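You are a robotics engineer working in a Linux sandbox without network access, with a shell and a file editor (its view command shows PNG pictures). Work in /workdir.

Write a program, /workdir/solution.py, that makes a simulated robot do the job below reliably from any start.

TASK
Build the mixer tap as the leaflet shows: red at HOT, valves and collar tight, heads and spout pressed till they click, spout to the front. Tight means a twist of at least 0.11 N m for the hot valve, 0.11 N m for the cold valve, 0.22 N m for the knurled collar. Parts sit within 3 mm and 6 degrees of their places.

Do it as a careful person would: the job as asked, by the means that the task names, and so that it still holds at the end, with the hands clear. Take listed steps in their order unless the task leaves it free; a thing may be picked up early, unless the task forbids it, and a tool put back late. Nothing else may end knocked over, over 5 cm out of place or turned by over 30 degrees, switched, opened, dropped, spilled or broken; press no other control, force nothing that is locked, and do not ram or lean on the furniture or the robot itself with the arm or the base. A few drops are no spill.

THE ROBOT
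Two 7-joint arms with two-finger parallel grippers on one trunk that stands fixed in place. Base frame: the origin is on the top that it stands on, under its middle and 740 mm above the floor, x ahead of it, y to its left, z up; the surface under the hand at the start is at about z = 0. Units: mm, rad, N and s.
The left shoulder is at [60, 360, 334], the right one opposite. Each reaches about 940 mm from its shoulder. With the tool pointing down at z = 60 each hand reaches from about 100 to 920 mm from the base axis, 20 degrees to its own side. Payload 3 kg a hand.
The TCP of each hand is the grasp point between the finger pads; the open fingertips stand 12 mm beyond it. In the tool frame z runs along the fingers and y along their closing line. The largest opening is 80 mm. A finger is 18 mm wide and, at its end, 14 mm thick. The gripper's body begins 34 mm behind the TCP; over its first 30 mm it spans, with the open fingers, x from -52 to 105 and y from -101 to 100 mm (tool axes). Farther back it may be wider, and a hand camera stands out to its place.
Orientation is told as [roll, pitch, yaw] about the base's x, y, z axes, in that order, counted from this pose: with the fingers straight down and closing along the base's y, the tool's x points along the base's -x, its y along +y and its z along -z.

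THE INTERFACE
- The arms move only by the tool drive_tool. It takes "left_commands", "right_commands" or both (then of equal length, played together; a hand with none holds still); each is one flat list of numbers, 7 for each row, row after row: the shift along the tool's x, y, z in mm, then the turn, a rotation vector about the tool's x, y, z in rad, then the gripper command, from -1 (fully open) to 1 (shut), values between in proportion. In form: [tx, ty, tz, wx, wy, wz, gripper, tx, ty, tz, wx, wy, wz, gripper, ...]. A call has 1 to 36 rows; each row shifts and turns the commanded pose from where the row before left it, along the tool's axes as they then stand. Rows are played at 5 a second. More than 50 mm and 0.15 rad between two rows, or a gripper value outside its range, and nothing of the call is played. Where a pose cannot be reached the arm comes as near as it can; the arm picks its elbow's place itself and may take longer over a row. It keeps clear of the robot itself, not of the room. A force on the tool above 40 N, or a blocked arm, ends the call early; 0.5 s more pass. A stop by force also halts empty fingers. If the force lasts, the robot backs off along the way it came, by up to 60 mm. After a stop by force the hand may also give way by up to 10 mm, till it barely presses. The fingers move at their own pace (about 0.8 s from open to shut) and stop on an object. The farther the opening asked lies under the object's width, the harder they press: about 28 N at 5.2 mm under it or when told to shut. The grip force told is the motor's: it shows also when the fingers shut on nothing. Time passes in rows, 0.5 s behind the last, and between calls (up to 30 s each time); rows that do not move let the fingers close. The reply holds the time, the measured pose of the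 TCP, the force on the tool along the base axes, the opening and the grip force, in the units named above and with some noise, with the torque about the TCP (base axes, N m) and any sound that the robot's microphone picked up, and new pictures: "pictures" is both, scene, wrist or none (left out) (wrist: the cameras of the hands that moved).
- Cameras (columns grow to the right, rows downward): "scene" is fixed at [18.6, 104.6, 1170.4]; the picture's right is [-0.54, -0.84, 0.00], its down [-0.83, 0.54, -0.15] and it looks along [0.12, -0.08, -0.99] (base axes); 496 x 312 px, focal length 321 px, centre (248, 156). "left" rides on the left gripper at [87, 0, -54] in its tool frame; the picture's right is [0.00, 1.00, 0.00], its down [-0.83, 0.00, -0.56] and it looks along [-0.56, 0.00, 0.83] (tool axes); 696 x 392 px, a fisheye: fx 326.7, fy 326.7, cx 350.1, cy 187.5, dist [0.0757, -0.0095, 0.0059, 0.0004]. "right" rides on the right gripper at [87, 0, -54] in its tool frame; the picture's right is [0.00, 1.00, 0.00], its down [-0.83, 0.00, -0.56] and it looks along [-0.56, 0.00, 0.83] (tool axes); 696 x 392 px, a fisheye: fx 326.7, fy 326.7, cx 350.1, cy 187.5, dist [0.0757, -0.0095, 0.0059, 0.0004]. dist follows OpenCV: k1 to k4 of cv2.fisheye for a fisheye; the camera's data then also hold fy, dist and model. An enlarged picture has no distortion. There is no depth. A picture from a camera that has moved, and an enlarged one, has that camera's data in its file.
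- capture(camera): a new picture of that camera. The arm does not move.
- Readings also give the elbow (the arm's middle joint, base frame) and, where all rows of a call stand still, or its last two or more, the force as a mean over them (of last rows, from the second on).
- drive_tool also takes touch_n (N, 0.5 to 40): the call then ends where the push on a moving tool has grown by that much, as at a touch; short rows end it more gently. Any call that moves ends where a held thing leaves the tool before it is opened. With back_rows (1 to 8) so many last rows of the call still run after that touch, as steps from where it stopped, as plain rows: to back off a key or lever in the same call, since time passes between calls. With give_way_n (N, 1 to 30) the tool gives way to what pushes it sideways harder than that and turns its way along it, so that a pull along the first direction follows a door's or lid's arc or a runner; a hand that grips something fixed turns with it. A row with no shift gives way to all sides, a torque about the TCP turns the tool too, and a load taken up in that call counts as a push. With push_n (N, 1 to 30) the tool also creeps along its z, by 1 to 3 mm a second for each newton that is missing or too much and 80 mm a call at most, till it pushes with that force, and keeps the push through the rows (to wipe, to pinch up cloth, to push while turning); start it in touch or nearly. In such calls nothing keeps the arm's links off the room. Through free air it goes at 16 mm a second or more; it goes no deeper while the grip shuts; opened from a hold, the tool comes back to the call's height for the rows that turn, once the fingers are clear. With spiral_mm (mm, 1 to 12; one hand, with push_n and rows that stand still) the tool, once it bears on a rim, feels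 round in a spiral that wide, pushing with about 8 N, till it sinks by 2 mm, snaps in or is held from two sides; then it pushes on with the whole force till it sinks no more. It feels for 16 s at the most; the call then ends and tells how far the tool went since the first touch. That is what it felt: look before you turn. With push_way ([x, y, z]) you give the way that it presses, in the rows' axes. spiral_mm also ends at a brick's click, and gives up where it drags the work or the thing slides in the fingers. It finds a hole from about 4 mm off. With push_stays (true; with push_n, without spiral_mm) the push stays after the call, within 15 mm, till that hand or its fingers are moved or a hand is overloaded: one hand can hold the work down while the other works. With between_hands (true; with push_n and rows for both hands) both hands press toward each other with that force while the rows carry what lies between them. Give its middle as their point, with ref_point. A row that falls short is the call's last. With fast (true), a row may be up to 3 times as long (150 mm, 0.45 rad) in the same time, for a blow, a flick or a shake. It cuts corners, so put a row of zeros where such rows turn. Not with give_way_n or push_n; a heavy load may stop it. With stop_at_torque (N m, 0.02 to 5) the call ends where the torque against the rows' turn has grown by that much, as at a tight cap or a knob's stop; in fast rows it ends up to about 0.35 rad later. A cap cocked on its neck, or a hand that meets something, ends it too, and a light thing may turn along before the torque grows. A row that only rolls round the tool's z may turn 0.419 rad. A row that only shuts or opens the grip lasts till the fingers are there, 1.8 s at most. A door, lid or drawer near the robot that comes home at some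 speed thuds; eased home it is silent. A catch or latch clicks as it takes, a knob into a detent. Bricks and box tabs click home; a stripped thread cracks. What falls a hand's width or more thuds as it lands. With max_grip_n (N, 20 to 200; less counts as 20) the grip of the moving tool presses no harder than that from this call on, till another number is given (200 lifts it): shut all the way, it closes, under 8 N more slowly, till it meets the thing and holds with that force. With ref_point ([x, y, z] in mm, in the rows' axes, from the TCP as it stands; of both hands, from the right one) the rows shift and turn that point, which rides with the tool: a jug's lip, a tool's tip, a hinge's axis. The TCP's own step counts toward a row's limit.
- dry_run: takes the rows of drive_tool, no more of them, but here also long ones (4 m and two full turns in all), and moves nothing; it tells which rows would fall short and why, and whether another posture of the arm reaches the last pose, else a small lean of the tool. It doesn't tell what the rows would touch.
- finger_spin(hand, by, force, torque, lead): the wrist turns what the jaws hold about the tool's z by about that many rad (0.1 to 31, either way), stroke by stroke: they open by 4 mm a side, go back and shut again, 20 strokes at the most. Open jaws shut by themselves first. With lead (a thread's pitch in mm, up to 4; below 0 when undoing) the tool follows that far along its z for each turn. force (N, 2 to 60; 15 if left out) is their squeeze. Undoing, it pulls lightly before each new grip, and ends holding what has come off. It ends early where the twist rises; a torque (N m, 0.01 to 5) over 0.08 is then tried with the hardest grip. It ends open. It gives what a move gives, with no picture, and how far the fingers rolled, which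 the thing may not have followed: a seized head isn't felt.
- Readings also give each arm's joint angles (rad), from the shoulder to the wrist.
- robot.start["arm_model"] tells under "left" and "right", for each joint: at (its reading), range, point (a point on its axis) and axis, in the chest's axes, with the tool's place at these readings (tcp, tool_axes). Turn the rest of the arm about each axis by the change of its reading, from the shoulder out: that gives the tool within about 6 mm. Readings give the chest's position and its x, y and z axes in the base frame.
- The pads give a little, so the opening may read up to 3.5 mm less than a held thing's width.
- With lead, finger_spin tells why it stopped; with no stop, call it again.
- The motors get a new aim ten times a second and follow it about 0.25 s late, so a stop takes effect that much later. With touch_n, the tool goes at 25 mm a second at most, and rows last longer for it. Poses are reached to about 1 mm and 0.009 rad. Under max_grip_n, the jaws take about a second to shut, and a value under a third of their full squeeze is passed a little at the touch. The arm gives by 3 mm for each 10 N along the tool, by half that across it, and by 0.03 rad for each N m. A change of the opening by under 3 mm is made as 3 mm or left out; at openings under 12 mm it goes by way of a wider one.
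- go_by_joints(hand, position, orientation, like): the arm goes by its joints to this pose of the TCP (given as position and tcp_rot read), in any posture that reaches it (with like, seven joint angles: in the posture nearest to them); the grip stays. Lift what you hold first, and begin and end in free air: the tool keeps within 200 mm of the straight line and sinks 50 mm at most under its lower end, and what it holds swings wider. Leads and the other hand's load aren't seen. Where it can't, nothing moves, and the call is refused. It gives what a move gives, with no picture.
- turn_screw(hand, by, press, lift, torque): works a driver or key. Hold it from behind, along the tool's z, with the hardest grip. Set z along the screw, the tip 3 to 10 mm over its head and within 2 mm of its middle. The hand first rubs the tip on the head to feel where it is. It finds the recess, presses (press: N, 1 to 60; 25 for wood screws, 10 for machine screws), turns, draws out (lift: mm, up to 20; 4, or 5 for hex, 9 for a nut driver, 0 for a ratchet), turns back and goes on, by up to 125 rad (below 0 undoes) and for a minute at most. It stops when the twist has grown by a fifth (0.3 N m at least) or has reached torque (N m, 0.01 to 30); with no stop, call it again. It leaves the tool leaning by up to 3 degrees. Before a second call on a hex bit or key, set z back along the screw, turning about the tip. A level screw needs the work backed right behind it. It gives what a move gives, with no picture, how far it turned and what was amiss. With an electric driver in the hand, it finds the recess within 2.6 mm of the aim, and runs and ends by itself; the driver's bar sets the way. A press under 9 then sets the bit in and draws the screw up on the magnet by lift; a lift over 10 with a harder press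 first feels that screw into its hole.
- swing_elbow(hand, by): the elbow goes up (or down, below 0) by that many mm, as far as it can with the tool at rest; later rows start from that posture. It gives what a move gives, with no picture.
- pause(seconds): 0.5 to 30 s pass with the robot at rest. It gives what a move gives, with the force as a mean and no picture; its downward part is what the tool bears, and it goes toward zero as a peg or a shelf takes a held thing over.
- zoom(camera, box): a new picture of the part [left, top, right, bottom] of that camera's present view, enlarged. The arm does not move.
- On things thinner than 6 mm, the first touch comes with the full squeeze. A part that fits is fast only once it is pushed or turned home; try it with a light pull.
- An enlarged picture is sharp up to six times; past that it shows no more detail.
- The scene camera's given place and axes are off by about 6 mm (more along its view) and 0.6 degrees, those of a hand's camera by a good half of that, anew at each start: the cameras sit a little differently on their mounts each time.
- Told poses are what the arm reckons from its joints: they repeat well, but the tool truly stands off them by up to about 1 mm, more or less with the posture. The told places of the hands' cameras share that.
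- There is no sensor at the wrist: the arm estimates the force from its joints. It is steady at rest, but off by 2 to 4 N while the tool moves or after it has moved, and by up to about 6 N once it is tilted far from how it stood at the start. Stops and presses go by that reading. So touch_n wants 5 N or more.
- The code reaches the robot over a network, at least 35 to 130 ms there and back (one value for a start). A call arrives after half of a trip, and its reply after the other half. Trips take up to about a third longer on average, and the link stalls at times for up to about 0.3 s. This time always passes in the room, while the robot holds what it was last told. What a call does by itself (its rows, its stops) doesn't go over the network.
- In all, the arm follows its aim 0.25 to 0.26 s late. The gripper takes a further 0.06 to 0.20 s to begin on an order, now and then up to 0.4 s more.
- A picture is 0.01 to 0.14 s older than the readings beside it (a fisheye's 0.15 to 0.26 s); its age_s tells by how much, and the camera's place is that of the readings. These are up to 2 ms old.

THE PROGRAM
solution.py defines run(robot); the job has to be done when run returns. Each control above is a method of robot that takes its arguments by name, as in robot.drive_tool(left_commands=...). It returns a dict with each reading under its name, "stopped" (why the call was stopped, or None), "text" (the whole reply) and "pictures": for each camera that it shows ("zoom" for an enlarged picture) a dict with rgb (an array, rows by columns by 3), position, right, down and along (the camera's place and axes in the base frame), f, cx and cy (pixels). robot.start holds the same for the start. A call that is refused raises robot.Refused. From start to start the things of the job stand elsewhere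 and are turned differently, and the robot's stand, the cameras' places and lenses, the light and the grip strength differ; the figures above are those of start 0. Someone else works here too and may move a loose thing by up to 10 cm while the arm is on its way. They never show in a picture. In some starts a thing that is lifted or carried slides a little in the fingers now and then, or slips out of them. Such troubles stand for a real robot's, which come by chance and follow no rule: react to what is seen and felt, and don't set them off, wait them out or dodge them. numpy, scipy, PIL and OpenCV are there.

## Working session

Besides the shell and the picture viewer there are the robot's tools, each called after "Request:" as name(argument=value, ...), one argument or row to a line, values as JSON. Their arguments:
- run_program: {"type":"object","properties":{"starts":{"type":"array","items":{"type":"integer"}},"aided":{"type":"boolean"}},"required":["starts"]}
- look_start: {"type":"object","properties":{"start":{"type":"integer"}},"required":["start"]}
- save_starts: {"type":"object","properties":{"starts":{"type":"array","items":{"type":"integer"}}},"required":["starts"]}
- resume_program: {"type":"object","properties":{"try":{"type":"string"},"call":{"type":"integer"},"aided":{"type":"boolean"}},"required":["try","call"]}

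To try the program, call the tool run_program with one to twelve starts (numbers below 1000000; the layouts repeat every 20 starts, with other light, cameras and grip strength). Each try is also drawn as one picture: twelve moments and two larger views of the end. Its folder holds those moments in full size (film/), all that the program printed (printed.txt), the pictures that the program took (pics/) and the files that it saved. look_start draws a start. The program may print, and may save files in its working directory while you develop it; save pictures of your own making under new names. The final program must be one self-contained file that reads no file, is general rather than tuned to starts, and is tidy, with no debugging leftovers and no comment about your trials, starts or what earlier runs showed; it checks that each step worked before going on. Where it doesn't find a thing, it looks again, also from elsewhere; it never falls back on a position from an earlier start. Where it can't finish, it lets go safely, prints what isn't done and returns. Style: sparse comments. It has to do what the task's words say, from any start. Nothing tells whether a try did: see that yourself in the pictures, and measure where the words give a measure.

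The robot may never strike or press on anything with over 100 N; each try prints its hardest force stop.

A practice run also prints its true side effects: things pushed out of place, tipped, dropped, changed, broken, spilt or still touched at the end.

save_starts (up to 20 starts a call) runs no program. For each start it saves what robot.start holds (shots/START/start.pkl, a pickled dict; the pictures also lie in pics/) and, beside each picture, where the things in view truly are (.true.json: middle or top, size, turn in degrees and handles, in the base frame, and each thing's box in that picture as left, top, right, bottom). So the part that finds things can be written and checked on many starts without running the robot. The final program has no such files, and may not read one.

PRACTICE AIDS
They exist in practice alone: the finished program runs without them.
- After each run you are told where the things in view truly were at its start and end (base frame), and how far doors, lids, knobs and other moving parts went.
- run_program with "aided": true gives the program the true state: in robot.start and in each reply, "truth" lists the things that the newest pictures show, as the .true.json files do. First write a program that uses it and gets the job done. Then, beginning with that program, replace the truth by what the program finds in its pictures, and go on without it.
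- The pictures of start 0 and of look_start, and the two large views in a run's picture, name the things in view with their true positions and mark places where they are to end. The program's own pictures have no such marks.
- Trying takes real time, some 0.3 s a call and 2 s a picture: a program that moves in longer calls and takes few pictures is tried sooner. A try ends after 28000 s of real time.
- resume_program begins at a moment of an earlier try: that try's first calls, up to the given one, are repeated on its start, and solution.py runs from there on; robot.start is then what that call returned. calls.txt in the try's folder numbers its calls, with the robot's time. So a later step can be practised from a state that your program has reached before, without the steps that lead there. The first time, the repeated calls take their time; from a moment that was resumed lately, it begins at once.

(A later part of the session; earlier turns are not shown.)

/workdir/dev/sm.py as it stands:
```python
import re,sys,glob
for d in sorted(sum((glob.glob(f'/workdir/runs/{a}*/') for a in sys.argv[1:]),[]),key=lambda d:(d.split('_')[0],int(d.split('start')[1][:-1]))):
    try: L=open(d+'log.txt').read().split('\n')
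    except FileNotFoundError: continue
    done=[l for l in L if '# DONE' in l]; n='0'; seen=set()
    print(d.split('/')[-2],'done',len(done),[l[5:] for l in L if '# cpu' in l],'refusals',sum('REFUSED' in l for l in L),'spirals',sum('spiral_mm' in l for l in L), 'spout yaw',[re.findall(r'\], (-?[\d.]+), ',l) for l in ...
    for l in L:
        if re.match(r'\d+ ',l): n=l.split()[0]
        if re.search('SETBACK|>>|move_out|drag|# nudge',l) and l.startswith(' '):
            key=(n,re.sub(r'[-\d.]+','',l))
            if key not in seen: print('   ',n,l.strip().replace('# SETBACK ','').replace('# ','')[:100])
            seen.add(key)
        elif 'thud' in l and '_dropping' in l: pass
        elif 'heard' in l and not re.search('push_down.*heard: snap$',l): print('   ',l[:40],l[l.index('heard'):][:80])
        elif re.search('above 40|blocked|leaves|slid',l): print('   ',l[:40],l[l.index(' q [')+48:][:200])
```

Request:
run_program(
  starts=[0,17,6,16,1,2],
  aided=true,
)

```text
start 0: the program ran to its end; ended at 1299 s after 819 calls; force stops 0; side effects: none; picture: runs/039_start0/film.png
truly, at the start (base frame, mm): valve shroud middle [186.0, 77.0, 22.0], turned -69.0 degrees; spout bush middle [124.0, 192.0, 13.0], turned 69.0 degrees; hot valve middle [384.0, 489.0, 11.0], turned -19.0 degrees; hot tap head middle [366.0, -278.0, 16.0], turned 123.0 degrees; cold valve middle [315.0, 363.0, 33.0], turned -90.0 degrees; cold tap head middle [250.0, -230.0, 16.0], turned 176.0 degrees; knurled collar middle [193.0, 6.0, 10.0], turned -77.0 degrees; swan neck spout middle [317.0, -150.0, 115.0], turned -90.0 degrees; leaflet middle [578.0, 74.0, 133.0], turned -93.0 degrees; thread tape reel middle [740.0, -410.0, 8.0], turned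 -90.0 degrees
truly, at the end (base frame, mm): valve shroud middle [275.0, 191.0, 104.0], turned 140.0 degrees; valve shroud middle [274.0, 10.0, 104.0], turned 174.0 degrees; spout bush middle [275.0, 100.0, 103.0], turned 53.0 degrees; hot valve middle [275.0, 190.0, 113.0], turned -98.0 degrees; hot tap head middle [275.0, 190.0, 143.0], turned 108.0 degrees; cold valve middle [275.0, 10.0, 113.0], turned -161.0 degrees; cold tap head middle [275.0, 10.0, 143.0], turned 144.0 degrees; knurled collar middle [275.0, 100.0, 109.0], turned 101.0 degrees; swan neck spout middle [216.0, 99.0, 195.0], turned -89.0 degrees

start 17: the program ran to its end; ended at 1240 s after 759 calls; force stops 0; side effects: none; picture: runs/039_start17/film.png
truly, at the start (base frame, mm): valve shroud middle [321.0, -5.0, 22.0], turned -171.0 degrees; valve shroud middle [320.0, 128.0, 22.0], turned 175.0 degrees; spout bush middle [8.0, 195.0, 13.0], turned 42.0 degrees; hot valve middle [265.0, 368.0, 33.0], turned -90.0 degrees; hot tap head middle [267.0, -295.0, 16.0], turned -71.0 degrees; cold valve middle [265.0, 313.0, 33.0], turned -90.0 degrees; cold tap head middle [92.0, -167.0, 16.0], turned -67.0 degrees; knurled collar middle [163.0, -175.0, 10.0], turned -90.0 degrees; swan neck spout middle [267.0, -200.0, 115.0], turned -90.0 degrees; leaflet middle [534.0, -19.0, 133.0], turned -79.0 degrees; thread tape reel middle [690.0, -460.0, 8.0], turned -90.0 degrees
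truly, at the end (base frame, mm): valve shroud middle [225.0, -40.0, 104.0], turned 174.0 degrees; valve shroud middle [224.0, 140.0, 104.0], turned 143.0 degrees; spout bush middle [225.0, 51.0, 103.0], turned 29.0 degrees; hot valve middle [225.0, 140.0, 113.0], turned -135.0 degrees; hot tap head middle [225.0, 140.0, 143.0], turned -101.0 degrees; cold valve middle [225.0, -40.0, 113.0], turned -90.0 degrees; cold tap head middle [225.0, -40.0, 143.0], turned -97.0 degrees; knurled collar middle [225.0, 50.0, 109.0], turned -60.0 degrees; swan neck spout middle [166.0, 50.0, 195.0], turned -90.0 degrees

start 6: the program ran to its end; ended at 1229 s after 731 calls; force stops 0; side effects: none; picture: runs/039_start6/film.png
truly, at the start (base frame, mm): valve shroud middle [375.0, 291.0, 22.0], turned -36.0 degrees; valve shroud middle [210.0, 319.0, 22.0], turned 98.0 degrees; spout bush middle [211.0, 563.0, 13.0], turned 146.0 degrees; hot valve middle [315.0, 418.0, 33.0], turned -90.0 degrees; hot tap head middle [326.0, -248.0, 16.0], turned -87.0 degrees; cold valve middle [315.0, 363.0, 33.0], turned -90.0 degrees; cold tap head middle [206.0, -273.0, 16.0], turned -114.0 degrees; knurled collar middle [105.0, -38.0, 10.0], turned -125.0 degrees; swan neck spout middle [317.0, -150.0, 115.0], turned -90.0 degrees; leaflet middle [566.0, 40.0, 133.0], turned -76.0 degrees
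truly, at the end (base frame, mm): valve shroud middle [276.0, 190.0, 104.0], turned -51.0 degrees; valve shroud middle [275.0, 10.0, 104.0], turned 6.0 degrees; spout bush middle [275.0, 100.0, 103.0], turned -80.0 degrees; hot valve middle [275.0, 190.0, 113.0], turned -105.0 degrees; hot tap head middle [275.0, 190.0, 143.0], turned -103.0 degrees; cold valve middle [275.0, 10.0, 113.0], turned -114.0 degrees; cold tap head middle [275.0, 10.0, 143.0], turned 26.0 degrees; knurled collar middle [275.0, 100.0, 109.0], turned 169.0 degrees; swan neck spout middle [216.0, 100.0, 195.0], turned -90.0 degrees

start 16: the program ran to its end; ended at 1193 s after 779 calls; force stops 0; side effects: none; picture: runs/039_start16/film.png
truly, at the start (base frame, mm): valve shroud middle [80.0, 134.0, 22.0], turned -34.0 degrees; valve shroud middle [464.0, 243.0, 22.0], turned 94.0 degrees; spout bush middle [370.0, 232.0, 13.0], turned -101.0 degrees; hot valve middle [413.0, 551.0, 11.0], turned 21.0 degrees; hot tap head middle [358.0, -241.0, 16.0], turned -118.0 degrees; cold valve middle [315.0, 363.0, 33.0], turned -90.0 degrees; cold tap head middle [105.0, -190.0, 16.0], turned -130.0 degrees; knurled collar middle [114.0, -97.0, 10.0], turned -105.0 degrees; swan neck spout middle [317.0, -150.0, 115.0], turned -90.0 degrees; leaflet middle [605.0, 54.0, 133.0], turned -91.0 degrees; thread tape reel middle [740.0, -410.0, 8.0], turned -90.0 degrees
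truly, at the end (base frame, mm): valve shroud middle [275.0, 190.0, 104.0], turned -50.0 degrees; valve shroud middle [275.0, 11.0, 104.0], turned 79.0 degrees; spout bush middle [275.0, 101.0, 103.0], turned -147.0 degrees; hot valve middle [275.0, 190.0, 113.0], turned -104.0 degrees; hot tap head middle [275.0, 190.0, 143.0], turned -132.0 degrees; cold valve middle [275.0, 10.0, 113.0], turned -113.0 degrees; cold tap head middle [275.0, 10.0, 143.0], turned -145.0 degrees; knurled collar middle [275.0, 100.0, 109.0], turned 45.0 degrees; swan neck spout middle [216.0, 100.0, 195.0], turned -90.0 degrees

start 1: the program ran to its end; ended at 1209 s after 766 calls; force stops 0; side effects: none; picture: runs/039_start1/film.png
truly, at the start (base frame, mm): valve shroud middle [223.0, 540.0, 22.0], turned -171.0 degrees; valve shroud middle [175.0, 674.0, 22.0], turned 5.0 degrees; spout bush middle [394.0, 243.0, 13.0], turned -30.0 degrees; hot valve middle [299.0, 621.0, 11.0], turned 109.0 degrees; hot tap head middle [369.0, -164.0, 16.0], turned -91.0 degrees; cold valve middle [315.0, 463.0, 33.0], turned -90.0 degrees; knurled collar middle [95.0, 51.0, 10.0], turned -73.0 degrees; swan neck spout middle [317.0, -50.0, 115.0], turned -90.0 degrees; leaflet middle [588.0, 275.0, 133.0], turned -93.0 degrees
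truly, at the end (base frame, mm): valve shroud middle [275.0, 110.0, 104.0], turned -21.0 degrees; valve shroud middle [275.0, 289.0, 104.0], turned -104.0 degrees; spout bush middle [275.0, 200.0, 103.0], turned -58.0 degrees; hot valve middle [275.0, 290.0, 113.0], turned -90.0 degrees; hot tap head middle [275.0, 290.0, 143.0], turned -31.0 degrees; cold valve middle [275.0, 110.0, 113.0], turned -159.0 degrees; cold tap head middle [275.0, 110.0, 143.0], turned -118.0 degrees; knurled collar middle [275.0, 200.0, 109.0], turned -22.0 degrees; swan neck spout middle [216.0, 200.0, 195.0], turned -90.0 degrees

start 2: the program ran to its end; ended at 1151 s after 767 calls; force stops 0; side effects: none; picture: runs/039_start2/film.png
truly, at the start (base frame, mm): valve shroud middle [112.0, 108.0, 22.0], turned 117.0 degrees; valve shroud middle [384.0, 203.0, 22.0], turned -145.0 degrees; spout bush middle [148.0, 224.0, 13.0], turned -162.0 degrees; hot valve middle [442.0, 341.0, 11.0], turned 73.0 degrees; hot tap head middle [400.0, -371.0, 16.0], turned -119.0 degrees; cold valve middle [315.0, 263.0, 33.0], turned -90.0 degrees; cold tap head middle [289.0, -351.0, 16.0], turned -76.0 degrees; knurled collar middle [131.0, -226.0, 10.0], turned -77.0 degrees; swan neck spout middle [317.0, -250.0, 115.0], turned -90.0 degrees; leaflet middle [594.0, 8.0, 133.0], turned -71.0 degrees
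truly, at the end (base frame, mm): valve shroud middle [274.0, -89.0, 104.0], turned 86.0 degrees; valve shroud middle [274.0, 91.0, 104.0], turned 119.0 degrees; spout bush middle [275.0, 0.0, 103.0], turned -120.0 degrees; hot valve middle [275.0, 90.0, 113.0], turned -134.0 degrees; hot tap head middle [275.0, 90.0, 143.0], turned -134.0 degrees; cold valve middle [275.0, -90.0, 113.0], turned 136.0 degrees; cold tap head middle [275.0, -90.0, 143.0], turned 104.0 degrees; knurled collar middle [275.0, 0.0, 109.0], turned -132.0 degrees; swan neck spout middle [216.0, 0.0, 195.0], turned -90.0 degrees
```

```bash
cd /workdir && python dev/sm.py 039
```

```text
039_start0 done 9 ['cpu 75.34'] refusals 1 spirals 2 spout yaw [['-89.0']]
    632 move_out collar -2.54
    650 no free spot for the collar
039_start1 done 9 ['cpu 56.73'] refusals 0 spirals 0 spout yaw [['-90.0']]
    510 the cold head slipped out of the fingers
039_start2 done 9 ['cpu 57.76'] refusals 2 spirals 0 spout yaw [['-90.0']]
    271 move_out hot valve -0.15
039_start6 done 9 ['cpu 94.51'] refusals 1 spirals 0 spout yaw [['-90.0']]
    419 no free way for the right arm
    466 the cold head is not where it was
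039_start16 done 9 ['cpu 51.4'] refusals 3 spirals 1 spout yaw [['-90.0']]
039_start17 done 9 ['cpu 66.54'] refusals 2 spirals 1 spout yaw [['-90.0']]
    377 the hot shroud is not where it was
```

Request:
run_program(
  starts=[3,4,5,10,12,14,15,18],
  aided=true,
)

```text
start 3: the program ran to its end; ended at 254 s after 245 calls; force stops 0; side effects: mx valve hot is still touched; picture: runs/040_start3/film.png
truly, at the start (base frame, mm): valve shroud middle [416.0, 249.0, 22.0], turned -103.0 degrees; valve shroud middle [420.0, 374.0, 22.0], turned 26.0 degrees; spout bush middle [125.0, 577.0, 13.0], turned -53.0 degrees; hot valve middle [315.0, 518.0, 33.0], turned -90.0 degrees; hot tap head middle [311.0, -173.0, 16.0], turned -98.0 degrees; cold valve middle [329.0, 398.0, 12.0], turned 39.0 degrees; cold tap head middle [195.0, -134.0, 16.0], turned 166.0 degrees; knurled collar middle [108.0, -18.0, 10.0], turned -129.0 degrees; swan neck spout middle [317.0, -50.0, 115.0], turned -90.0 degrees; leaflet middle [578.0, 194.0, 133.0], turned -94.0 degrees
truly, at the end (base frame, mm): valve shroud middle [416.0, 249.0, 22.0], turned -103.0 degrees; valve shroud middle [420.0, 374.0, 22.0], turned 26.0 degrees; spout bush middle [125.0, 577.0, 13.0], turned -53.0 degrees; hot valve middle [316.0, 518.0, 44.0], turned -85.0 degrees; hot tap head middle [311.0, -173.0, 16.0], turned -98.0 degrees; cold valve middle [329.0, 398.0, 12.0], turned 39.0 degrees; cold tap head middle [195.0, -134.0, 16.0], turned 166.0 degrees; knurled collar middle [108.0, -18.0, 10.0], turned -129.0 degrees; swan neck spout middle [317.0, -50.0, 115.0], turned -90.0 degrees; leaflet middle [578.0, 194.0, 133.0], turned -94.0 degrees
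Stopped: the left hand met something. Not fitted: hot valve, cold valve, hot shroud, cold shroud, hot head, cold head, bush, collar, spout.
The hands are not parked: the left hand met something.

start 4: the program ran to its end; ended at 1436 s after 853 calls; force stops 0; side effects: none; picture: runs/040_start4/film.png
truly, at the start (base frame, mm): valve shroud middle [95.0, 95.0, 22.0], turned 105.0 degrees; valve shroud middle [366.0, 206.0, 22.0], turned -32.0 degrees; spout bush middle [92.0, 179.0, 13.0], turned -63.0 degrees; hot valve middle [333.0, 481.0, 11.0], turned 149.0 degrees; hot tap head middle [296.0, -206.0, 16.0], turned -81.0 degrees; cold valve middle [315.0, 363.0, 33.0], turned -90.0 degrees; cold tap head middle [121.0, -114.0, 16.0], turned 153.0 degrees; knurled collar middle [137.0, -42.0, 10.0], turned -76.0 degrees; swan neck spout middle [317.0, -150.0, 115.0], turned -90.0 degrees; leaflet middle [608.0, 133.0, 133.0], turned -91.0 degrees
truly, at the end (base frame, mm): valve shroud middle [275.0, 9.0, 104.0], turned 76.0 degrees; valve shroud middle [274.0, 191.0, 104.0], turned -47.0 degrees; spout bush middle [275.0, 100.0, 103.0], turned -79.0 degrees; hot tap head middle [275.0, 190.0, 143.0], turned -95.0 degrees; cold tap head middle [275.0, 10.0, 143.0], turned 138.0 degrees; knurled collar middle [275.0, 100.0, 109.0], turned -138.0 degrees; swan neck spout middle [216.0, 101.0, 195.0], turned -91.0 degrees

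start 5: the program ran to its end; ended at 1365 s after 849 calls; force stops 0; side effects: none; picture: runs/040_start5/film.png
truly, at the start (base frame, mm): valve shroud middle [68.0, 150.0, 22.0], turned -160.0 degrees; valve shroud middle [412.0, 377.0, 22.0], turned -7.0 degrees; spout bush middle [490.0, 432.0, 13.0], turned -74.0 degrees; hot valve middle [254.0, 569.0, 11.0], turned -175.0 degrees; hot tap head middle [381.0, -260.0, 16.0], turned -114.0 degrees; cold valve middle [315.0, 363.0, 33.0], turned -90.0 degrees; cold tap head middle [268.0, -223.0, 16.0], turned -55.0 degrees; knurled collar middle [125.0, -97.0, 10.0], turned -106.0 degrees; swan neck spout middle [317.0, -150.0, 115.0], turned -90.0 degrees; leaflet middle [544.0, 96.0, 133.0], turned -85.0 degrees; thread tape reel middle [740.0, -410.0, 8.0], turned -90.0 degrees
truly, at the end (base frame, mm): valve shroud middle [275.0, 10.0, 104.0], turned 177.0 degrees; valve shroud middle [275.0, 190.0, 104.0], turned -55.0 degrees; spout bush middle [275.0, 100.0, 103.0], turned -106.0 degrees; hot valve middle [275.0, 190.0, 113.0], turned -97.0 degrees; hot tap head middle [275.0, 190.0, 143.0], turned 101.0 degrees; cold valve middle [275.0, 10.0, 113.0], turned -112.0 degrees; cold tap head middle [275.0, 10.0, 143.0], turned 50.0 degrees; knurled collar middle [275.0, 100.0, 109.0], turned 11.0 degrees; swan neck spout middle [216.0, 100.0, 195.0], turned -90.0 degrees

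start 10: the program ran to its end; ended at 1225 s after 811 calls; force stops 0; side effects: none; picture: runs/040_start10/film.png
truly, at the start (base frame, mm): valve shroud middle [220.0, 111.0, 22.0], turned 141.0 degrees; valve shroud middle [135.0, 174.0, 22.0], turned 104.0 degrees; hot valve middle [315.0, 218.0, 33.0], turned -90.0 degrees; hot tap head middle [395.0, -475.0, 16.0], turned -170.0 degrees; cold valve middle [300.0, 100.0, 11.0], turned 53.0 degrees; cold tap head middle [279.0, -442.0, 16.0], turned -69.0 degrees; knurled collar middle [85.0, -204.0, 10.0], turned -58.0 degrees; swan neck spout middle [317.0, -350.0, 115.0], turned -90.0 degrees; leaflet middle [565.0, -156.0, 133.0], turned -76.0 degrees
truly, at the end (base frame, mm): valve shroud middle [275.0, -9.0, 104.0], turned 126.0 degrees; valve shroud middle [276.0, -189.0, 104.0], turned -107.0 degrees; spout bush middle [275.0, -100.0, 102.0], turned 169.0 degrees; hot valve middle [275.0, -10.0, 113.0], turned -127.0 degrees; hot tap head middle [275.0, -10.0, 143.0], turned 160.0 degrees; cold valve middle [275.0, -190.0, 113.0], turned -48.0 degrees; cold tap head middle [275.0, -190.0, 143.0], turned 51.0 degrees; knurled collar middle [275.0, -100.0, 109.0], turned -19.0 degrees; swan neck spout middle [216.0, -100.0, 195.0], turned -90.0 degrees

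start 12: the program ran to its end; ended at 1250 s after 760 calls; force stops 0; side effects: none; picture: runs/040_start12/film.png
truly, at the start (base frame, mm): valve shroud middle [430.0, 220.0, 22.0], turned -117.0 degrees; valve shroud middle [364.0, 133.0, 22.0], turned 157.0 degrees; spout bush middle [104.0, 209.0, 13.0], turned -149.0 degrees; hot valve middle [315.0, 418.0, 33.0], turned -90.0 degrees; hot tap head middle [324.0, -260.0, 16.0], turned -81.0 degrees; cold valve middle [315.0, 363.0, 33.0], turned -90.0 degrees; cold tap head middle [188.0, -241.0, 16.0], turned -117.0 degrees; knurled collar middle [101.0, -9.0, 10.0], turned -122.0 degrees; swan neck spout middle [317.0, -150.0, 115.0], turned -90.0 degrees; leaflet middle [614.0, 35.0, 133.0], turned -102.0 degrees
truly, at the end (base frame, mm): valve shroud middle [275.0, 10.0, 104.0], turned -131.0 degrees; valve shroud middle [275.0, 190.0, 104.0], turned 142.0 degrees; spout bush middle [275.0, 100.0, 102.0], turned 133.0 degrees; hot valve middle [275.0, 190.0, 113.0], turned -103.0 degrees; hot tap head middle [275.0, 190.0, 143.0], turned -141.0 degrees; cold valve middle [275.0, 10.0, 113.0], turned -112.0 degrees; cold tap head middle [275.0, 10.0, 143.0], turned -146.0 degrees; knurled collar middle [275.0, 100.0, 109.0], turned -83.0 degrees; swan neck spout middle [216.0, 100.0, 195.0], turned -90.0 degrees

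start 14: the program ran to its end; ended at 1286 s after 799 calls; force stops 0; side effects: none; picture: runs/040_start14/film.png
truly, at the start (base frame, mm): valve shroud middle [401.0, 421.0, 22.0], turned 81.0 degrees; valve shroud middle [197.0, 425.0, 22.0], turned -98.0 degrees; spout bush middle [236.0, 546.0, 13.0], turned -168.0 degrees; hot valve middle [315.0, 518.0, 33.0], turned -90.0 degrees; hot tap head middle [304.0, -143.0, 16.0], turned -105.0 degrees; cold valve middle [395.0, 359.0, 11.0], turned -113.0 degrees; cold tap head middle [149.0, -135.0, 16.0], turned -72.0 degrees; knurled collar middle [187.0, 96.0, 10.0], turned -81.0 degrees; swan neck spout middle [317.0, -50.0, 115.0], turned -90.0 degrees; leaflet middle [546.0, 373.0, 133.0], turned -91.0 degrees
truly, at the end (base frame, mm): valve shroud middle [275.0, 110.0, 104.0], turned 37.0 degrees; valve shroud middle [275.0, 291.0, 104.0], turned 53.0 degrees; spout bush middle [275.0, 200.0, 103.0], turned -14.0 degrees; hot valve middle [275.0, 290.0, 113.0], turned -101.0 degrees; hot tap head middle [275.0, 290.0, 143.0], turned -75.0 degrees; cold valve middle [275.0, 110.0, 113.0], turned -45.0 degrees; cold tap head middle [275.0, 110.0, 143.0], turned -117.0 degrees; knurled collar middle [275.0, 200.0, 109.0], turned 53.0 degrees; swan neck spout middle [216.0, 201.0, 195.0], turned -90.0 degrees

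start 15: the program ran to its end; ended at 1276 s after 790 calls; force stops 1, the hardest at 60 N; side effects: none; picture: runs/040_start15/film.png
truly, at the start (base frame, mm): valve shroud middle [427.0, 92.0, 22.0], turned -115.0 degrees; valve shroud middle [411.0, 399.0, 22.0], turned -109.0 degrees; spout bush middle [100.0, 218.0, 13.0], turned 76.0 degrees; hot valve middle [315.0, 418.0, 33.0], turned -90.0 degrees; hot tap head middle [356.0, -255.0, 16.0], turned -62.0 degrees; cold valve middle [333.0, 289.0, 11.0], turned 23.0 degrees; cold tap head middle [182.0, -235.0, 16.0], turned -80.0 degrees; knurled collar middle [108.0, -24.0, 10.0], turned -123.0 degrees; swan neck spout middle [317.0, -150.0, 115.0], turned -90.0 degrees; leaflet middle [622.0, 111.0, 133.0], turned -87.0 degrees; thread tape reel middle [740.0, -410.0, 8.0], turned -90.0 degrees
truly, at the end (base frame, mm): valve shroud middle [275.0, 190.0, 104.0], turned -130.0 degrees; valve shroud middle [275.0, 10.0, 104.0], turned -130.0 degrees; spout bush middle [275.0, 100.0, 102.0], turned 6.0 degrees; hot valve middle [275.0, 190.0, 113.0], turned -84.0 degrees; hot tap head middle [275.0, 190.0, 143.0], turned -77.0 degrees; cold valve middle [275.0, 10.0, 113.0], turned -57.0 degrees; cold tap head middle [275.0, 10.0, 143.0], turned -110.0 degrees; knurled collar middle [275.0, 100.0, 109.0], turned -19.0 degrees; swan neck spout middle [216.0, 100.0, 195.0], turned -90.0 degrees

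start 18: the program ran to its end; ended at 1326 s after 831 calls; force stops 0; side effects: none; picture: runs/040_start18/film.png
truly, at the start (base frame, mm): valve shroud middle [200.0, -1.0, 22.0], turned -100.0 degrees; valve shroud middle [69.0, 141.0, 22.0], turned -74.0 degrees; spout bush middle [378.0, 151.0, 13.0], turned 1.0 degrees; hot valve middle [232.0, 161.0, 11.0], turned -95.0 degrees; hot tap head middle [326.0, -527.0, 16.0], turned -71.0 degrees; cold valve middle [315.0, 63.0, 33.0], turned -90.0 degrees; cold tap head middle [249.0, -539.0, 16.0], turned -105.0 degrees; knurled collar middle [200.0, -450.0, 10.0], turned -61.0 degrees; swan neck spout middle [317.0, -450.0, 115.0], turned -90.0 degrees; leaflet middle [570.0, -207.0, 133.0], turned -104.0 degrees
truly, at the end (base frame, mm): valve shroud middle [275.0, -111.0, 104.0], turned -121.0 degrees; valve shroud middle [276.0, -290.0, 104.0], turned -30.0 degrees; spout bush middle [275.0, -200.0, 103.0], turned -13.0 degrees; hot valve middle [275.0, -110.0, 113.0], turned -33.0 degrees; hot tap head middle [275.0, -110.0, 143.0], turned 36.0 degrees; cold valve middle [275.0, -290.0, 113.0], turned -180.0 degrees; cold tap head middle [275.0, -290.0, 143.0], turned -30.0 degrees; knurled collar middle [275.0, -200.0, 109.0], turned 102.0 degrees; swan neck spout middle [216.0, -200.0, 195.0], turned -89.0 degrees
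```

```bash
cd /workdir && python dev/sm.py 040 | cut -c1-200
```

```text
040_start3 done 0 ['cpu 18.7'] refusals 0 spirals 0 spout yaw []
    140 the left hand met something
    149 the left hand met something
    154 the left hand met something
    163 the left hand met something
    172 the left hand met something
    177 the left hand met something
    186 the left hand met something
    195 the left hand met something
    200 the left hand met something
    200 >> Stopped: the left hand met something. Not fitted: hot valve, cold valve, hot shroud, cold shroud,
    205 the left hand met something
    210 the left hand met something
    215 the left hand met something
    220 the left hand met something
    225 the left hand met something
    230 the left hand met something
    235 the left hand met something
    240 the left hand met something
    245 the left hand met something
    245 >> The hands are not parked: the left hand met something.
040_start4 done 9 ['cpu 121.3'] refusals 2 spirals 2 spout yaw [['-91.0']]
    388 the fingers missed the cold shroud
    704 the right hand met something
    711 the right hand met something
    728 the spout is not where it was
    756 move_out spout -1.7
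    773 no free spot for the spout
    783 the left hand met something
    787 jump<travel<put_back go_by l  1320.3 heard: thud stopped (left hand): the held thing left the tool; the commanded pos
    787 the spout slipped out of the fingers
040_start5 done 9 ['cpu 100.76'] refusals 0 spirals 0 spout yaw [['-90.0']]
    469 the hot head slipped out of the fingers
    478 move_out hot head -0.32
    492 the hot head slipped out of the fingers
    500 move_out hot head -0.13
    527 move_out hot head -0.36
    535 the hot head has moved
    535 move_out hot head -0.68
040_start10 done 9 ['cpu 60.02'] refusals 0 spirals 1 spout yaw [['-90.0']]
    285 move_out cold valve -1.37
040_start12 done 9 ['cpu 97.24'] refusals 1 spirals 0 spout yaw [['-90.0']]
    543 move_out collar -1.85
040_start14 done 9 ['cpu 79.88'] refusals 0 spirals 1 spout yaw [['-90.0']]
    233 move_out cold valve -0.77
    402 move_out hot shroud -1.33
    473 the cold shroud is not where it was
040_start15 done 9 ['cpu 66.03'] refusals 3 spirals 2 spout yaw [['-90.0']]
    230 move_out cold valve -1.42
    442 the cold shroud is not where it was
    443 the left arm was stopped on its way
040_start18 done 9 ['cpu 78.19'] refusals 2 spirals 1 spout yaw [['-89.0']]
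    440 the left arm falls short
    450 the cold shroud is not where it was
    498 the hot head is not where it was
    618 move_out collar -1.44
```

```bash
cd /workdir && grep -n "=====" runs/040_start3/log.txt | head -2; awk '/=====/{f=1} f' runs/040_start3/log.txt | cut -c1-260 | sed 's/ q \[[^]]*\]//' | head -50
```

```text
81:   # ===== hot valve -2.17
   # ===== hot valve -2.17
120 set_opening<come_over<take drive l  113.1 [312.8, 71.7, 165.1] [-0.002, 0.448, -0.789] F [-1.7, 0.3, -1.7] Tz -0.11 w 37.7
121 jump<travel<take_up go_by l  115.8 [334.1, 515.2, 97.7] [0.003, 0.597, -0.131] F [-0.7, -0.2, -1.4] Tz 0.05 w 37.7
123 close_up<view_of<look_closely zoom l 
   # look hot valve 0.86 [315.46 517.07   4.  ] [ 0.05 -0.33  0.  ] [1. 0. 0.] [0. 0. 1.]
124 line<reach<descend drive l  117.7 [334.6, 515.0, 97.7] [-0.005, 0.602, -0.127] F [-1.7, -0.5, -1.1] Tz -0.02 w 37.7
125 in_reach<descend<take dry_r l  every row is in reach
126 line<descend<take drive l {'left_commands': 13, 'touch_n': 10} 120.9 [315.4, 517.3, 35.6] [0.004, 0.599, -0.131] F [-1.1, -0.8, 0.0] Tz 0.0 w 37.7
127 set_opening<take<fetch drive l  122.1 [315.4, 517.0, 36.3] [0.002, 0.599, -0.133] F [-1.7, -0.4, 1.1] Tz 0.01 w 23.7
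128 line<reach<lift drive l {'left_commands': 5, 'touch_n': 20} 123.7 [314.9, 516.9, 54.0] [0.004, 0.599, -0.131] F [-1.5, -0.2, -4.3] Tz 0.0 w 17.4
130 line<withdraw<take drive l  127.2 [335.5, 514.3, 98.0] [0.002, 0.599, -0.131] F [-1.3, 0.3, -2.8] Tz 0.09 w 17.4
132 close_up<view_of<look zoom l 
   # hold 0.48 [ 6.51  0.18 -8.64] [-3.08 -3.56 -0.01] TRUE off [-7.6  0.2 13.7] tilt 6 vs 0
133 jump<travel<take_up go_by l  130.5 [274.3, 289.7, 182.8] [-0.002, 0.6, -0.393] F [-0.4, 1.5, -2.0] Tz 0.09 w 17.0
135 close_up<view_of<look zoom l 
   # hold 0.48 [-8.7  -0.32 17.14] [ 0.56  3.37 -0.04] TRUE off [-8.7 -0.3 15.1] tilt 4 vs 0
137 close_up<aim<insert zoom l 
   # aim 0.42 [274.87 290.54   0.  ] [0.54 0.42 0.  ]
138 line<reach<descend drive l  133.7 [274.3, 290.8, 182.0] [-0.002, 0.602, -0.393] F [-1.1, -0.3, -2.2] Tz -0.02 w 17.0
139 in_reach<descend<lower dry_r l  every row is in reach
140 line<descend<lower drive l {'left_commands': 9, 'touch_n': 10} 136.0 [274.1, 290.2, 150.7] [0.004, 0.592, -0.391] F [-1.0, -0.9, -2.2] Tz 0.12 w 17.0 stopped in row 9 (left hand): the force on the tool changed 
   # SETBACK the left hand met something
141 line<withdraw<back_off drive l  137.4 [274.3, 289.9, 183.1] [0.004, 0.592, -0.389] F [-1.3, 0.1, -2.0] Tz -0.09 w 17.0
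142 jump<travel<take_up go_by l  138.2 [274.5, 289.9, 182.7] [-0.002, 0.602, -0.393] F [-0.6, -0.1, -2.9] Tz -0.01 w 17.0
144 close_up<view_of<look zoom l 
   # hold 0.36 [-15.75   0.31  12.11] [-1.24 -4.95 -0.04] TRUE off [-8.2  0.4 15. ] tilt 9 vs 0
146 close_up<aim<insert zoom l 
   # aim 0.2 [274.51 289.95   0.  ] [ 0.18 -0.17  0.  ]
147 line<reach<descend drive l  141.5 [274.5, 290.0, 182.3] [-0.002, 0.602, -0.393] F [-0.6, -0.1, -2.9] Tz -0.01 w 17.0
148 in_reach<descend<lower dry_r l  every row is in reach
149 line<descend<lower drive l {'left_commands': 9, 'touch_n': 10} 143.8 [274.2, 290.7, 150.5] [0.002, 0.595, -0.391] F [-1.0, -1.5, -1.5] Tz 0.03 w 17.4 stopped in row 9 (left hand): the force on the tool changed 
   # SETBACK the left hand met something
150 line<withdraw<back_off drive l  145.2 [274.0, 290.3, 182.0] [0.002, 0.597, -0.391] F [-1.4, -0.5, -3.0] Tz 0.06 w 17.4
151 jump<travel<put_back go_by l  147.0 [333.9, 515.5, 97.5] [-0.003, 0.597, -0.133] F [-1.8, -0.6, -1.1] Tz 0.07 w 17.4
152 line<reach<descend drive l  147.8 [335.1, 514.1, 98.9] [0.005, 0.604, -0.129] F [-2.2, 0.0, -1.8] Tz 0.08 w 17.4
153 in_reach<descend<lower dry_r l  every row is in reach
154 line<descend<lower drive l {'left_commands': 10, 'touch_n': 10} 150.5 [319.4, 516.5, 62.5] [-0.002, 0.599, -0.131] F [-1.3, 0.6, -2.9] Tz 0.26 w 17.4 stopped in row 10 (left hand): the force on the tool changed
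   # SETBACK the left hand met something
155 line<withdraw<back_off drive l  152.1 [334.4, 514.3, 98.7] [-0.003, 0.599, -0.133] F [-1.0, -0.2, -3.6] Tz 0.09 w 17.4
156 jump<travel<take_up go_by l  154.0 [274.1, 290.1, 182.2] [-0.002, 0.599, -0.391] F [-0.9, 0.8, -1.7] Tz 0.27 w 17.4
158 close_up<view_of<look zoom l 
   # hold 0.4 [ 0.2  -0.23  0.01] [-0.85 -0.25  0.01] TRUE off [-6.9 -0.2 14.4] tilt 16 vs 0
160 close_up<aim<insert zoom l 
   # aim 0.0 [272.15 287.91   0.  ] [-2.18 -2.21  0.  ]
161 line<reach<descend drive l  157.3 [274.2, 290.0, 183.0] [-0.002, 0.599, -0.398] F [-0.5, -0.5, -0.8] Tz 0.24 w 17.4
162 in_reach<descend<lower dry_r l  every row is in reach
163 line<descend<lower drive l {'left_commands': 9, 'touch_n': 10} 159.7 [274.8, 289.7, 149.4] [0.0, 0.599, -0.393] F [-0.5, 0.1, -2.0] Tz 0.15 w 17.4 stopped in row 9 (left hand): the force on the tool changed by 
   # SETBACK the left hand met something
164 line<withdraw<back_off drive l  161.2 [274.3, 290.0, 182.5] [0.0, 0.6, -0.393] F [-2.3, 0.9, -1.9] Tz 0.25 w 17.4
165 jump<travel<take_up go_by l  162.1 [274.2, 290.0, 182.5] [0.0, 0.6, -0.393] F [-2.4, 0.7, -1.8] Tz 0.24 w 17.4
```

```bash
cd /workdir && cat > dev/seg.sh <<'E'
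# seg.sh RUN from to
awk -v a=$2 -v b=$3 '$1 ~ /^[0-9]+$/ {n=$1} n>=a && n<=b' /workdir/runs/$1/log.txt | grep -v "every row is in reach\| zoom [lr] *$" | sed "s/{'[a-z]*_commands': /{/; s/ Tz [-0-9.]*//" | if [ -z "$4" ]; then sed 's/ q \[[^]]*\]//'; else cat; fi | cut -c1-${W:-250}
E
W=330 sh dev/seg.sh 040_start15 436 450 q
```

```text
436 jump<travel<take_up go_by r  702.2 [391.7, -360.0, 738.9] [-0.101, -0.096, 0.806] F [0.9, 1.3, 0.7] w 54.7 q [ 0.01 -0.45 -0.    1.45 -0.    2.   -0.8 ]
437 jump<travel<take_up go_by l  704.3 [416.0, 155.5, 561.9] [-0.239, -0.03, -1.232] F [0.3, 0.4, 2.0] w 54.1 q [ 0.58 -0.33 -0.13  1.81  0.15  1.8  -0.75]
438 jump<travel<take_up go_by l  705.8 [380.3, 30.9, 439.0] [-0.548, -0.152, -1.345] F [-0.2, 0.3, 0.1] w 54.1 q [ 0.98 -0.18 -0.37  2.01  0.43  1.58 -0.81]
439 jump<travel<take_up go_by l  708.1 [486.5, 245.7, 128.6] [-0.328, 0.087, -0.269] F [-1.2, -1.4, 2.2] w 54.1 q [ 1.52  0.58 -1.34  2.43  1.08  1.07 -0.86]
440 jump<travel<take_up go_by l  709.7 [410.7, 398.4, 103.3] [0.0, 0.002, 0.262] F [0.2, 1.7, 1.7] w 54.1 q [ 1.66  0.97 -1.49  2.74  1.38  1.   -0.74]
   # look cold shroud 0.0 [415.86 396.08   0.  ] [ 5.28 -1.76  0.  ] [1. 0. 0.] [0. 0. 1.]
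   # SETBACK the cold shroud is not where it was
443 jump<travel<take_up go_by l  712.6 [390.2, 319.6, 59.4] [-0.22, 0.288, 0.026] F [-0.6, -0.4, 4.2] w 54.1 q [ 1.49  0.74 -1.29  2.64  1.21  1.1  -0.79] stopped (left hand): the force on the tool passed its limit at 60 N (the readings are from after the stop); the commanded pose is now the measured one
   # SETBACK the left arm was stopped on its way
445 jump<travel<take_up go_by l  715.8 [407.4, 274.6, 96.1] [-0.48, 0.487, -0.011] F [0.4, -1.0, 1.5] w 54.1 q [ 1.14  0.42 -1.08  2.51  0.92  1.21 -0.57]
446 jump<travel<take_up go_by l  717.6 [383.2, 239.3, 251.3] [-0.709, 0.649, -0.372] F [-0.2, -0.5, 1.9] w 54.1 q [ 0.63 -0.04 -0.56  2.4   0.49  1.58 -0.25]
447 jump<travel<take_up go_by l  719.3 [329.7, 330.5, 430.0] [-0.002, 0.599, -0.001] F [0.6, -1.1, -0.1] w 54.1 q [ 0.   -0.5   0.06  2.28  0.06  1.96  0.05]
448 set_opening<look_down<find_again drive l  720.7 [329.8, 330.4, 429.9] [-0.002, 0.599, -0.003] F [0.8, -0.9, -0.2] w 80.1 q [ 0.   -0.5   0.06  2.28  0.06  1.96  0.05]
450 picture<look_down<find_again captu l 
```

```bash
cd /workdir && sh dev/seg.sh 040_start4 380 389; echo; sh dev/seg.sh 040_start4 695 790
```

```text
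   # look cold shroud 0.97 [95.29 95.48  0.  ] [0.68 0.12 0.  ] [1. 0. 0.] [0. 0. 1.]
381 line<reach<descend drive r  610.2 [95.0, 95.5, 102.9] [-0.002, 0.0, -2.613] F [1.5, 0.6, -1.5] w 55.0
383 line<descend<take drive r {13, 'touch_n': 10} 613.5 [95.1, 94.8, 37.6] [0.005, 0.002, -2.619] F [0.7, 0.2, -0.5] w 55.0
384 settle<descend<take drive r  614.3 [95.2, 94.8, 37.8] [0.003, 0.002, -2.619] F [0.8, 0.3, -0.4] w 55.0
385 settle<descend<take drive r  615.1 [94.6, 96.1, 37.5] [0.003, 0.002, -2.619] F [0.4, -0.4, -0.8] w 55.0
386 settle<descend<take drive r  616.0 [95.9, 95.3, 38.6] [-0.005, -0.002, -2.62] F [0.1, -0.6, -1.8] w 55.0
387 settle<descend<take drive r  616.8 [95.8, 95.4, 38.5] [-0.004, -0.002, -2.62] F [-0.1, -0.5, -1.8] w 55.0
388 set_opening<take<fetch drive r  618.4 [95.4, 95.7, 38.3] [0.003, 0.0, -2.62] F [0.3, -0.4, -2.1] w 0.0
   # SETBACK the fingers missed the cold shroud
389 set_opening<back_off drive r  619.6 [95.4, 95.7, 38.3] [0.003, 0.0, -2.62] F [0.2, -0.4, -2.2] w 14.1

695 line<withdraw<take drive r  1145.0 [427.4, -55.6, 196.8] [-0.08, 0.651, 1.018] F [0.9, -0.8, -3.9] w 22.1
697 picture<view_of<look captu r 
   # hold 0.39 [-5.4   8.33 15.  ] [-2.65  1.   -0.83] TRUE off [-4.1  2.3  3.6] tilt 2 vs 4
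698 jump<travel<take_up go_by r  1153.1 [430.7, -15.1, 241.3] [-0.08, 0.564, 0.972] F [2.1, -0.3, -4.3] w 22.1
699 jump<travel<take_up go_by r  1155.2 [275.9, 99.5, 313.1] [0.0, 0.7, 1.048] F [2.2, 1.1, -2.6] w 22.1
701 picture<view_of<look captu r 
   # hold 0.33 [6.55 3.19 6.31] [ 0.87  2.37 -2.31] TRUE off [-4.1  2.4  3.7] tilt 4 vs 0
702 line<reach<descend drive r  1162.4 [274.4, 100.8, 314.3] [0.0, 0.7, 1.048] F [2.1, 0.2, -3.5] w 22.1
704 line<descend<lower drive r {9, 'touch_n': 10} 1165.2 [275.9, 100.8, 276.1] [0.0, 0.7, 1.048] F [1.6, 0.7, -2.4] w 22.1 stopped in row 9 (right hand): the force on the tool changed by as much as was asked; the commanded pose now lies on the row's 
   # SETBACK the right hand met something
705 line<withdraw<back_off drive r  1166.8 [274.6, 99.6, 313.5] [0.0, 0.7, 1.048] F [0.7, 0.7, -4.5] w 22.1
706 jump<travel<take_up go_by r  1167.7 [275.1, 100.3, 314.2] [0.0, 0.7, 1.048] F [0.6, 0.8, -4.2] w 22.1
708 picture<view_of<look captu r 
   # hold 0.36 [ 5.17 -2.15  5.34] [-2.05  2.06  3.1 ] TRUE off [-4.2  2.6  3.5] tilt 4 vs 0
709 line<reach<descend drive r  1174.5 [275.9, 99.5, 313.4] [0.0, 0.7, 1.048] F [0.5, 1.1, -4.3] w 22.1
711 line<descend<lower drive r {9, 'touch_n': 10} 1177.3 [275.3, 101.4, 276.2] [0.0, 0.7, 1.048] F [0.6, 0.6, -4.6] w 22.1 stopped in row 9 (right hand): the force on the tool changed by as much as was asked; the commanded pose now lies on the row's 
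   # SETBACK the right hand met something
712 line<withdraw<back_off drive r  1178.9 [274.7, 99.8, 313.6] [0.0, 0.7, 1.048] F [1.4, 0.3, -4.3] w 22.1
713 jump<travel<put_back go_by r  1181.7 [354.5, 50.9, 290.0] [-0.033, 0.635, 0.995] F [2.2, 0.1, -2.8] w 22.1
714 jump<travel<put_back go_by r  1182.9 [426.6, -56.5, 195.3] [-0.042, 0.677, 0.992] F [0.3, 0.3, -3.2] w 22.1
715 line<reach<descend drive r  1183.7 [426.7, -56.0, 196.3] [-0.049, 0.681, 1.026] F [1.3, -0.4, -2.5] w 22.1
717 line<descend<lower drive r {22, 'touch_n': 10} 1188.8 [375.1, -148.7, 194.4] [-0.04, 0.677, 1.021] F [2.4, -0.1, -3.7] w 22.1
718 settle<descend<lower drive r  1189.6 [374.1, -149.7, 195.1] [-0.045, 0.675, 1.028] F [2.2, 0.0, -4.0] w 22.1
719 settle<descend<lower drive r  1190.4 [374.8, -148.8, 194.2] [-0.047, 0.682, 1.026] F [1.1, 0.9, -3.4] w 22.1
720 settle<descend<lower drive r  1191.2 [375.1, -149.4, 195.0] [-0.047, 0.682, 1.026] F [0.7, 0.7, -3.9] w 22.1
721 line<lower<put_back drive r {24, 'touch_n': 6} 1192.5 [375.2, -149.5, 193.3] [-0.047, 0.682, 1.026] F [2.1, 0.4, -3.4] w 22.1 stopped in row 4 (right hand): the force on the tool changed by as much as was asked; the commanded pose now lies on the
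722 push_down<lower<put_back drive r {10, 'push_n': 10, 'push_way': [-0.63, 0.04, 0.78], 'spiral_mm': 4} 1209.5 [375.3, -148.4, 191.8] [-0.047, 0.682, 1.007] F [2.4, -0.4, 4.1] w 22.1 the right tool went since the first touch: [-0.3, 0.6, -1.3]
723 set_opening<let_go<put_back drive r  1211.2 [375.1, -148.5, 192.1] [-0.051, 0.681, 1.005] F [1.5, -0.1, -1.8] w 38.1
724 line<withdraw<let_go drive r  1213.4 [399.1, -101.0, 212.6] [-0.05, 0.681, 1.025] F [0.6, -1.1, -1.7] w 38.1
   # ===== spout -0.12
725 set_opening<come_over<take drive r  1214.5 [399.9, -100.1, 212.5] [-0.038, 0.681, 1.031] F [0.5, -1.6, -1.3] w 44.2
726 jump<travel<take_up go_by r  1215.7 [425.9, -53.7, 237.8] [-0.049, 0.687, 1.005] F [2.0, -0.2, -2.0] w 44.2
728 picture<view_of<look_closely captu r 
   # look spout 0.0 [ 384.2  -140.83   45.11] [3.35 8.7  0.  ] [-0.99  0.09 -0.05] [-0.05 -0.02  1.  ]
   # SETBACK the spout is not where it was
729 jump<travel<take_up go_by r  1218.8 [329.9, -110.9, 430.2] [0.002, 0.597, 0.0] F [2.0, -0.3, -4.1] w 44.2
730 set_opening<look_down<find_spout_again drive r  1220.3 [330.0, -110.8, 430.3] [0.002, 0.599, 0.002] F [2.0, 0.0, -4.5] w 80.0
732 picture<look_down<find_spout_again captu r 
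733 jump<travel<take_up go_by r  1223.5 [329.7, -330.2, 430.5] [0.003, 0.602, 0.003] F [2.1, 0.1, -3.0] w 80.0
734 set_opening<look_down<find_spout_again drive r  1224.5 [329.9, -329.9, 430.4] [0.002, 0.602, 0.003] F [2.2, 0.1, -3.1] w 80.0
736 picture<look_down<find_spout_again captu r 
737 jump<travel<take_up go_by r  1228.0 [391.6, -360.4, 738.3] [-0.101, -0.098, 0.805] F [1.3, 1.1, -1.1] w 80.0
738 jump<travel<take_up go_by l  1230.7 [329.9, 110.2, 429.9] [0.002, 0.602, 0.0] F [0.1, 2.0, 0.3] w 58.6
739 set_opening<look_down<find_spout_again drive l  1231.9 [329.9, 110.2, 430.2] [0.0, 0.602, 0.0] F [-0.2, 2.0, -0.2] w 79.7
741 picture<look_down<find_spout_again captu l 
   # fallen 1.0 [ 244.02 -477.15   16.49] [-0.08 -1.    0.04]
742 jump<travel<take_up go_by l  1239.1 [391.7, 361.1, 739.0] [0.101, -0.099, -0.805] F [0.1, 1.4, -2.3] w 79.7
743 jump<travel<take_up go_by r  1241.1 [394.5, -419.1, 487.1] [0.037, 0.23, 0.386] F [1.7, 0.6, -0.1] w 80.0
744 jump<travel<take_up go_by r  1243.0 [238.6, -442.8, 239.5] [0.0, 0.599, -0.002] F [0.5, 1.1, -2.8] w 80.0
745 set_opening<look_down<find_spout_again drive r  1244.1 [239.0, -442.9, 239.8] [0.0, 0.597, 0.0] F [0.4, 1.1, -2.8] w 80.0
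747 picture<look_down<find_spout_again captu r 
748 jump<travel<take_up go_by r  1246.6 [251.4, -417.8, 249.7] [0.002, 0.59, -0.003] F [1.4, -1.0, -4.1] w 80.0
749 jump<travel<take_up go_by r  1248.0 [238.8, -313.0, 240.1] [-0.004, 0.598, -0.002] F [1.7, -1.3, -3.3] w 80.0
750 set_opening<look_down<find_spout_again drive r  1249.0 [238.8, -313.2, 240.0] [0.0, 0.598, -0.002] F [1.8, -1.2, -3.4] w 80.0
752 picture<look_down<find_spout_again captu r 
753 jump<travel<take_up go_by r  1251.8 [239.0, -182.6, 239.6] [-0.007, 0.6, -0.002] F [2.6, 0.3, -3.9] w 80.0
754 set_opening<look_down<find_spout_again drive r  1252.8 [239.1, -182.9, 239.8] [-0.002, 0.6, -0.002] F [2.6, 0.4, -3.8] w 80.0
756 picture<look_down<find_spout_again captu r 
   # closer 0.43 [ 252.47 -481.04   17.66] [ 0.15 -0.99 -0.07]
   # ===== spout None
   # move_out spout -1.7
757 set_opening<come_over<take drive l  1257.3 [391.3, 360.0, 738.8] [0.101, -0.1, -0.805] F [-0.3, 2.4, -1.8] w 39.7
758 jump<travel<take_up go_by r  1259.2 [405.2, -227.1, 486.8] [0.192, 0.16, 0.492] F [0.8, 0.6, -3.0] w 80.0
759 jump<travel<take_up go_by r  1261.0 [391.9, -360.4, 738.7] [-0.099, -0.103, 0.808] F [1.0, 1.7, -1.7] w 80.0
760 jump<travel<take_up go_by l  1263.7 [509.4, 24.2, 581.2] [-0.326, -0.258, -0.359] F [0.1, 3.1, -3.3] w 39.7
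761 jump<travel<take_up go_by l  1265.9 [202.7, -271.6, 80.4] [0.002, -0.395, -2.086] F [-0.3, 2.1, -0.3] w 39.7
763 picture<view_of<look_closely captu l 
   # look spout 0.57 [ 246.24 -478.39   18.62] [-6.23  2.65  0.96] [0.93 0.36 0.1 ] [-0.36  0.93 -0.04]
   # look spout 0.59 [ 246.46 -477.71   19.11] [0.22 0.68 0.49] [0.93 0.36 0.07] [-0.36  0.93 -0.05]
764 line<reach<descend drive l  1268.0 [205.0, -266.3, 83.3] [-0.073, -0.45, -2.101] F [-0.4, 1.0, -1.5] w 39.7
766 line<descend<take drive l {13, 'touch_n': 10} 1271.3 [199.8, -276.6, 19.4] [-0.075, -0.459, -2.099] F [0.0, 0.7, 0.8] w 39.7
767 settle<descend<take drive l  1272.1 [200.1, -276.5, 19.2] [-0.075, -0.459, -2.099] F [0.0, 0.4, 0.2] w 39.7
768 settle<descend<take drive l  1272.9 [199.5, -277.5, 19.4] [-0.073, -0.45, -2.1] F [-1.3, 1.7, -0.2] w 39.7
769 set_opening<take<move_out drive l  1274.3 [199.5, -277.4, 19.4] [-0.075, -0.45, -2.102] F [-1.4, 2.1, 0.1] w 22.4
770 line<reach<lift drive l {12, 'touch_n': 20} 1277.3 [199.4, -276.0, 65.2] [-0.077, -0.45, -2.098] F [-2.7, 1.3, -3.2] w 22.4
771 line<withdraw<take drive l  1278.6 [205.1, -266.2, 82.4] [-0.079, -0.45, -2.098] F [-0.9, 0.9, -4.6] w 22.4
773 picture<view_of<look captu l 
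   # hold 0.22 [ 0.57  3.95 -3.  ] [-2.9   0.2   0.54] TRUE off [ 2.4 82.1  5. ] tilt 91 vs 93
   # SETBACK no free spot for the spout
774 jump<travel<take_up go_by l  1289.8 [242.2, -187.4, 209.1] [0.136, -0.012, -2.374] F [-1.6, 0.6, -4.2] w 22.4
775 jump<travel<take_up go_by l  1291.1 [209.3, -74.5, 176.6] [0.042, 0.347, -2.541] F [-0.7, 1.1, -4.4] w 22.4
776 jump<travel<take_up go_by l  1293.6 [159.9, -31.9, 225.8] [-0.124, 0.894, 2.328] F [-1.4, 1.9, -5.1] w 22.4
777 jump<travel<take_up go_by l  REFUSED it found no way there; nothing moved [ 0.19 -1.54  1.29  2.8  -2.32 -0.27 -0.46]
777 jump<travel<take_up go_by l  1295.7 [168.8, -16.5, 276.8] [-0.813, 0.972, 1.585] F [-2.5, 1.9, -5.5] w 22.4
778 jump<travel<take_up go_by l  1297.3 [217.0, 46.3, 303.0] [-1.363, 0.625, 1.293] F [-1.4, 2.5, -6.2] w 22.4
780 picture<view_of<look captu l 
   # hold 0.29 [-0.53 -0.79 -1.29] [-3.45  2.47  0.91] TRUE off [ 1.6 81.9  4.5] tilt 2 vs 0
781 line<reach<descend drive l  1305.3 [216.8, 46.4, 303.5] [-1.363, 0.623, 1.292] F [-0.7, 2.8, -6.0] w 22.4
783 line<descend<lower drive l {9, 'touch_n': 10} 1307.3 [217.7, 46.0, 281.9] [-1.367, 0.616, 1.288] F [-1.9, 2.5, -1.2] w 22.4 stopped in row 7 (left hand): the force on the tool changed by as much as was asked; the commanded pose now lies on the ro
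   # SETBACK the left hand met something
784 line<withdraw<back_off drive l  1308.5 [217.5, 45.8, 302.5] [-1.365, 0.614, 1.29] F [-2.0, 3.1, -6.2] w 22.4
785 jump<travel<put_back go_by l  1313.9 [158.9, -13.2, 259.0] [-0.66, 0.716, 1.492] F [-0.8, 2.3, -4.5] w 22.4
786 jump<travel<put_back go_by l  REFUSED it found no way there; nothing moved [ 0.53 -0.16  0.89  2.66 -1.    0.61 -1.1 ]
786 jump<travel<put_back go_by l  1317.8 [183.7, -111.7, 321.1] [0.098, 0.95, 2.499] F [-2.6, 2.2, -5.8] w 22.4
787 jump<travel<put_back go_by l  1320.3 [227.8, -206.1, 258.6] [0.445, 0.113, -2.775] F [-0.5, 1.7, -2.6] w 0.0 the right upper arm leant on something, up to 17 N heard: thud stopped (left hand): the held thing left the tool; the commanded pose is n
   # SETBACK the spout slipped out of the fingers
789 set_opening<back_off drive l  1323.2 [227.7, -206.3, 258.8] [0.445, 0.115, -2.775] F [-0.7, 1.6, -2.5] w 14.1
790 jump<travel<take_up go_by l  1326.4 [486.3, 138.1, 615.2] [0.346, 0.016, -1.356] F [0.7, 2.9, -2.5] w 14.1
```

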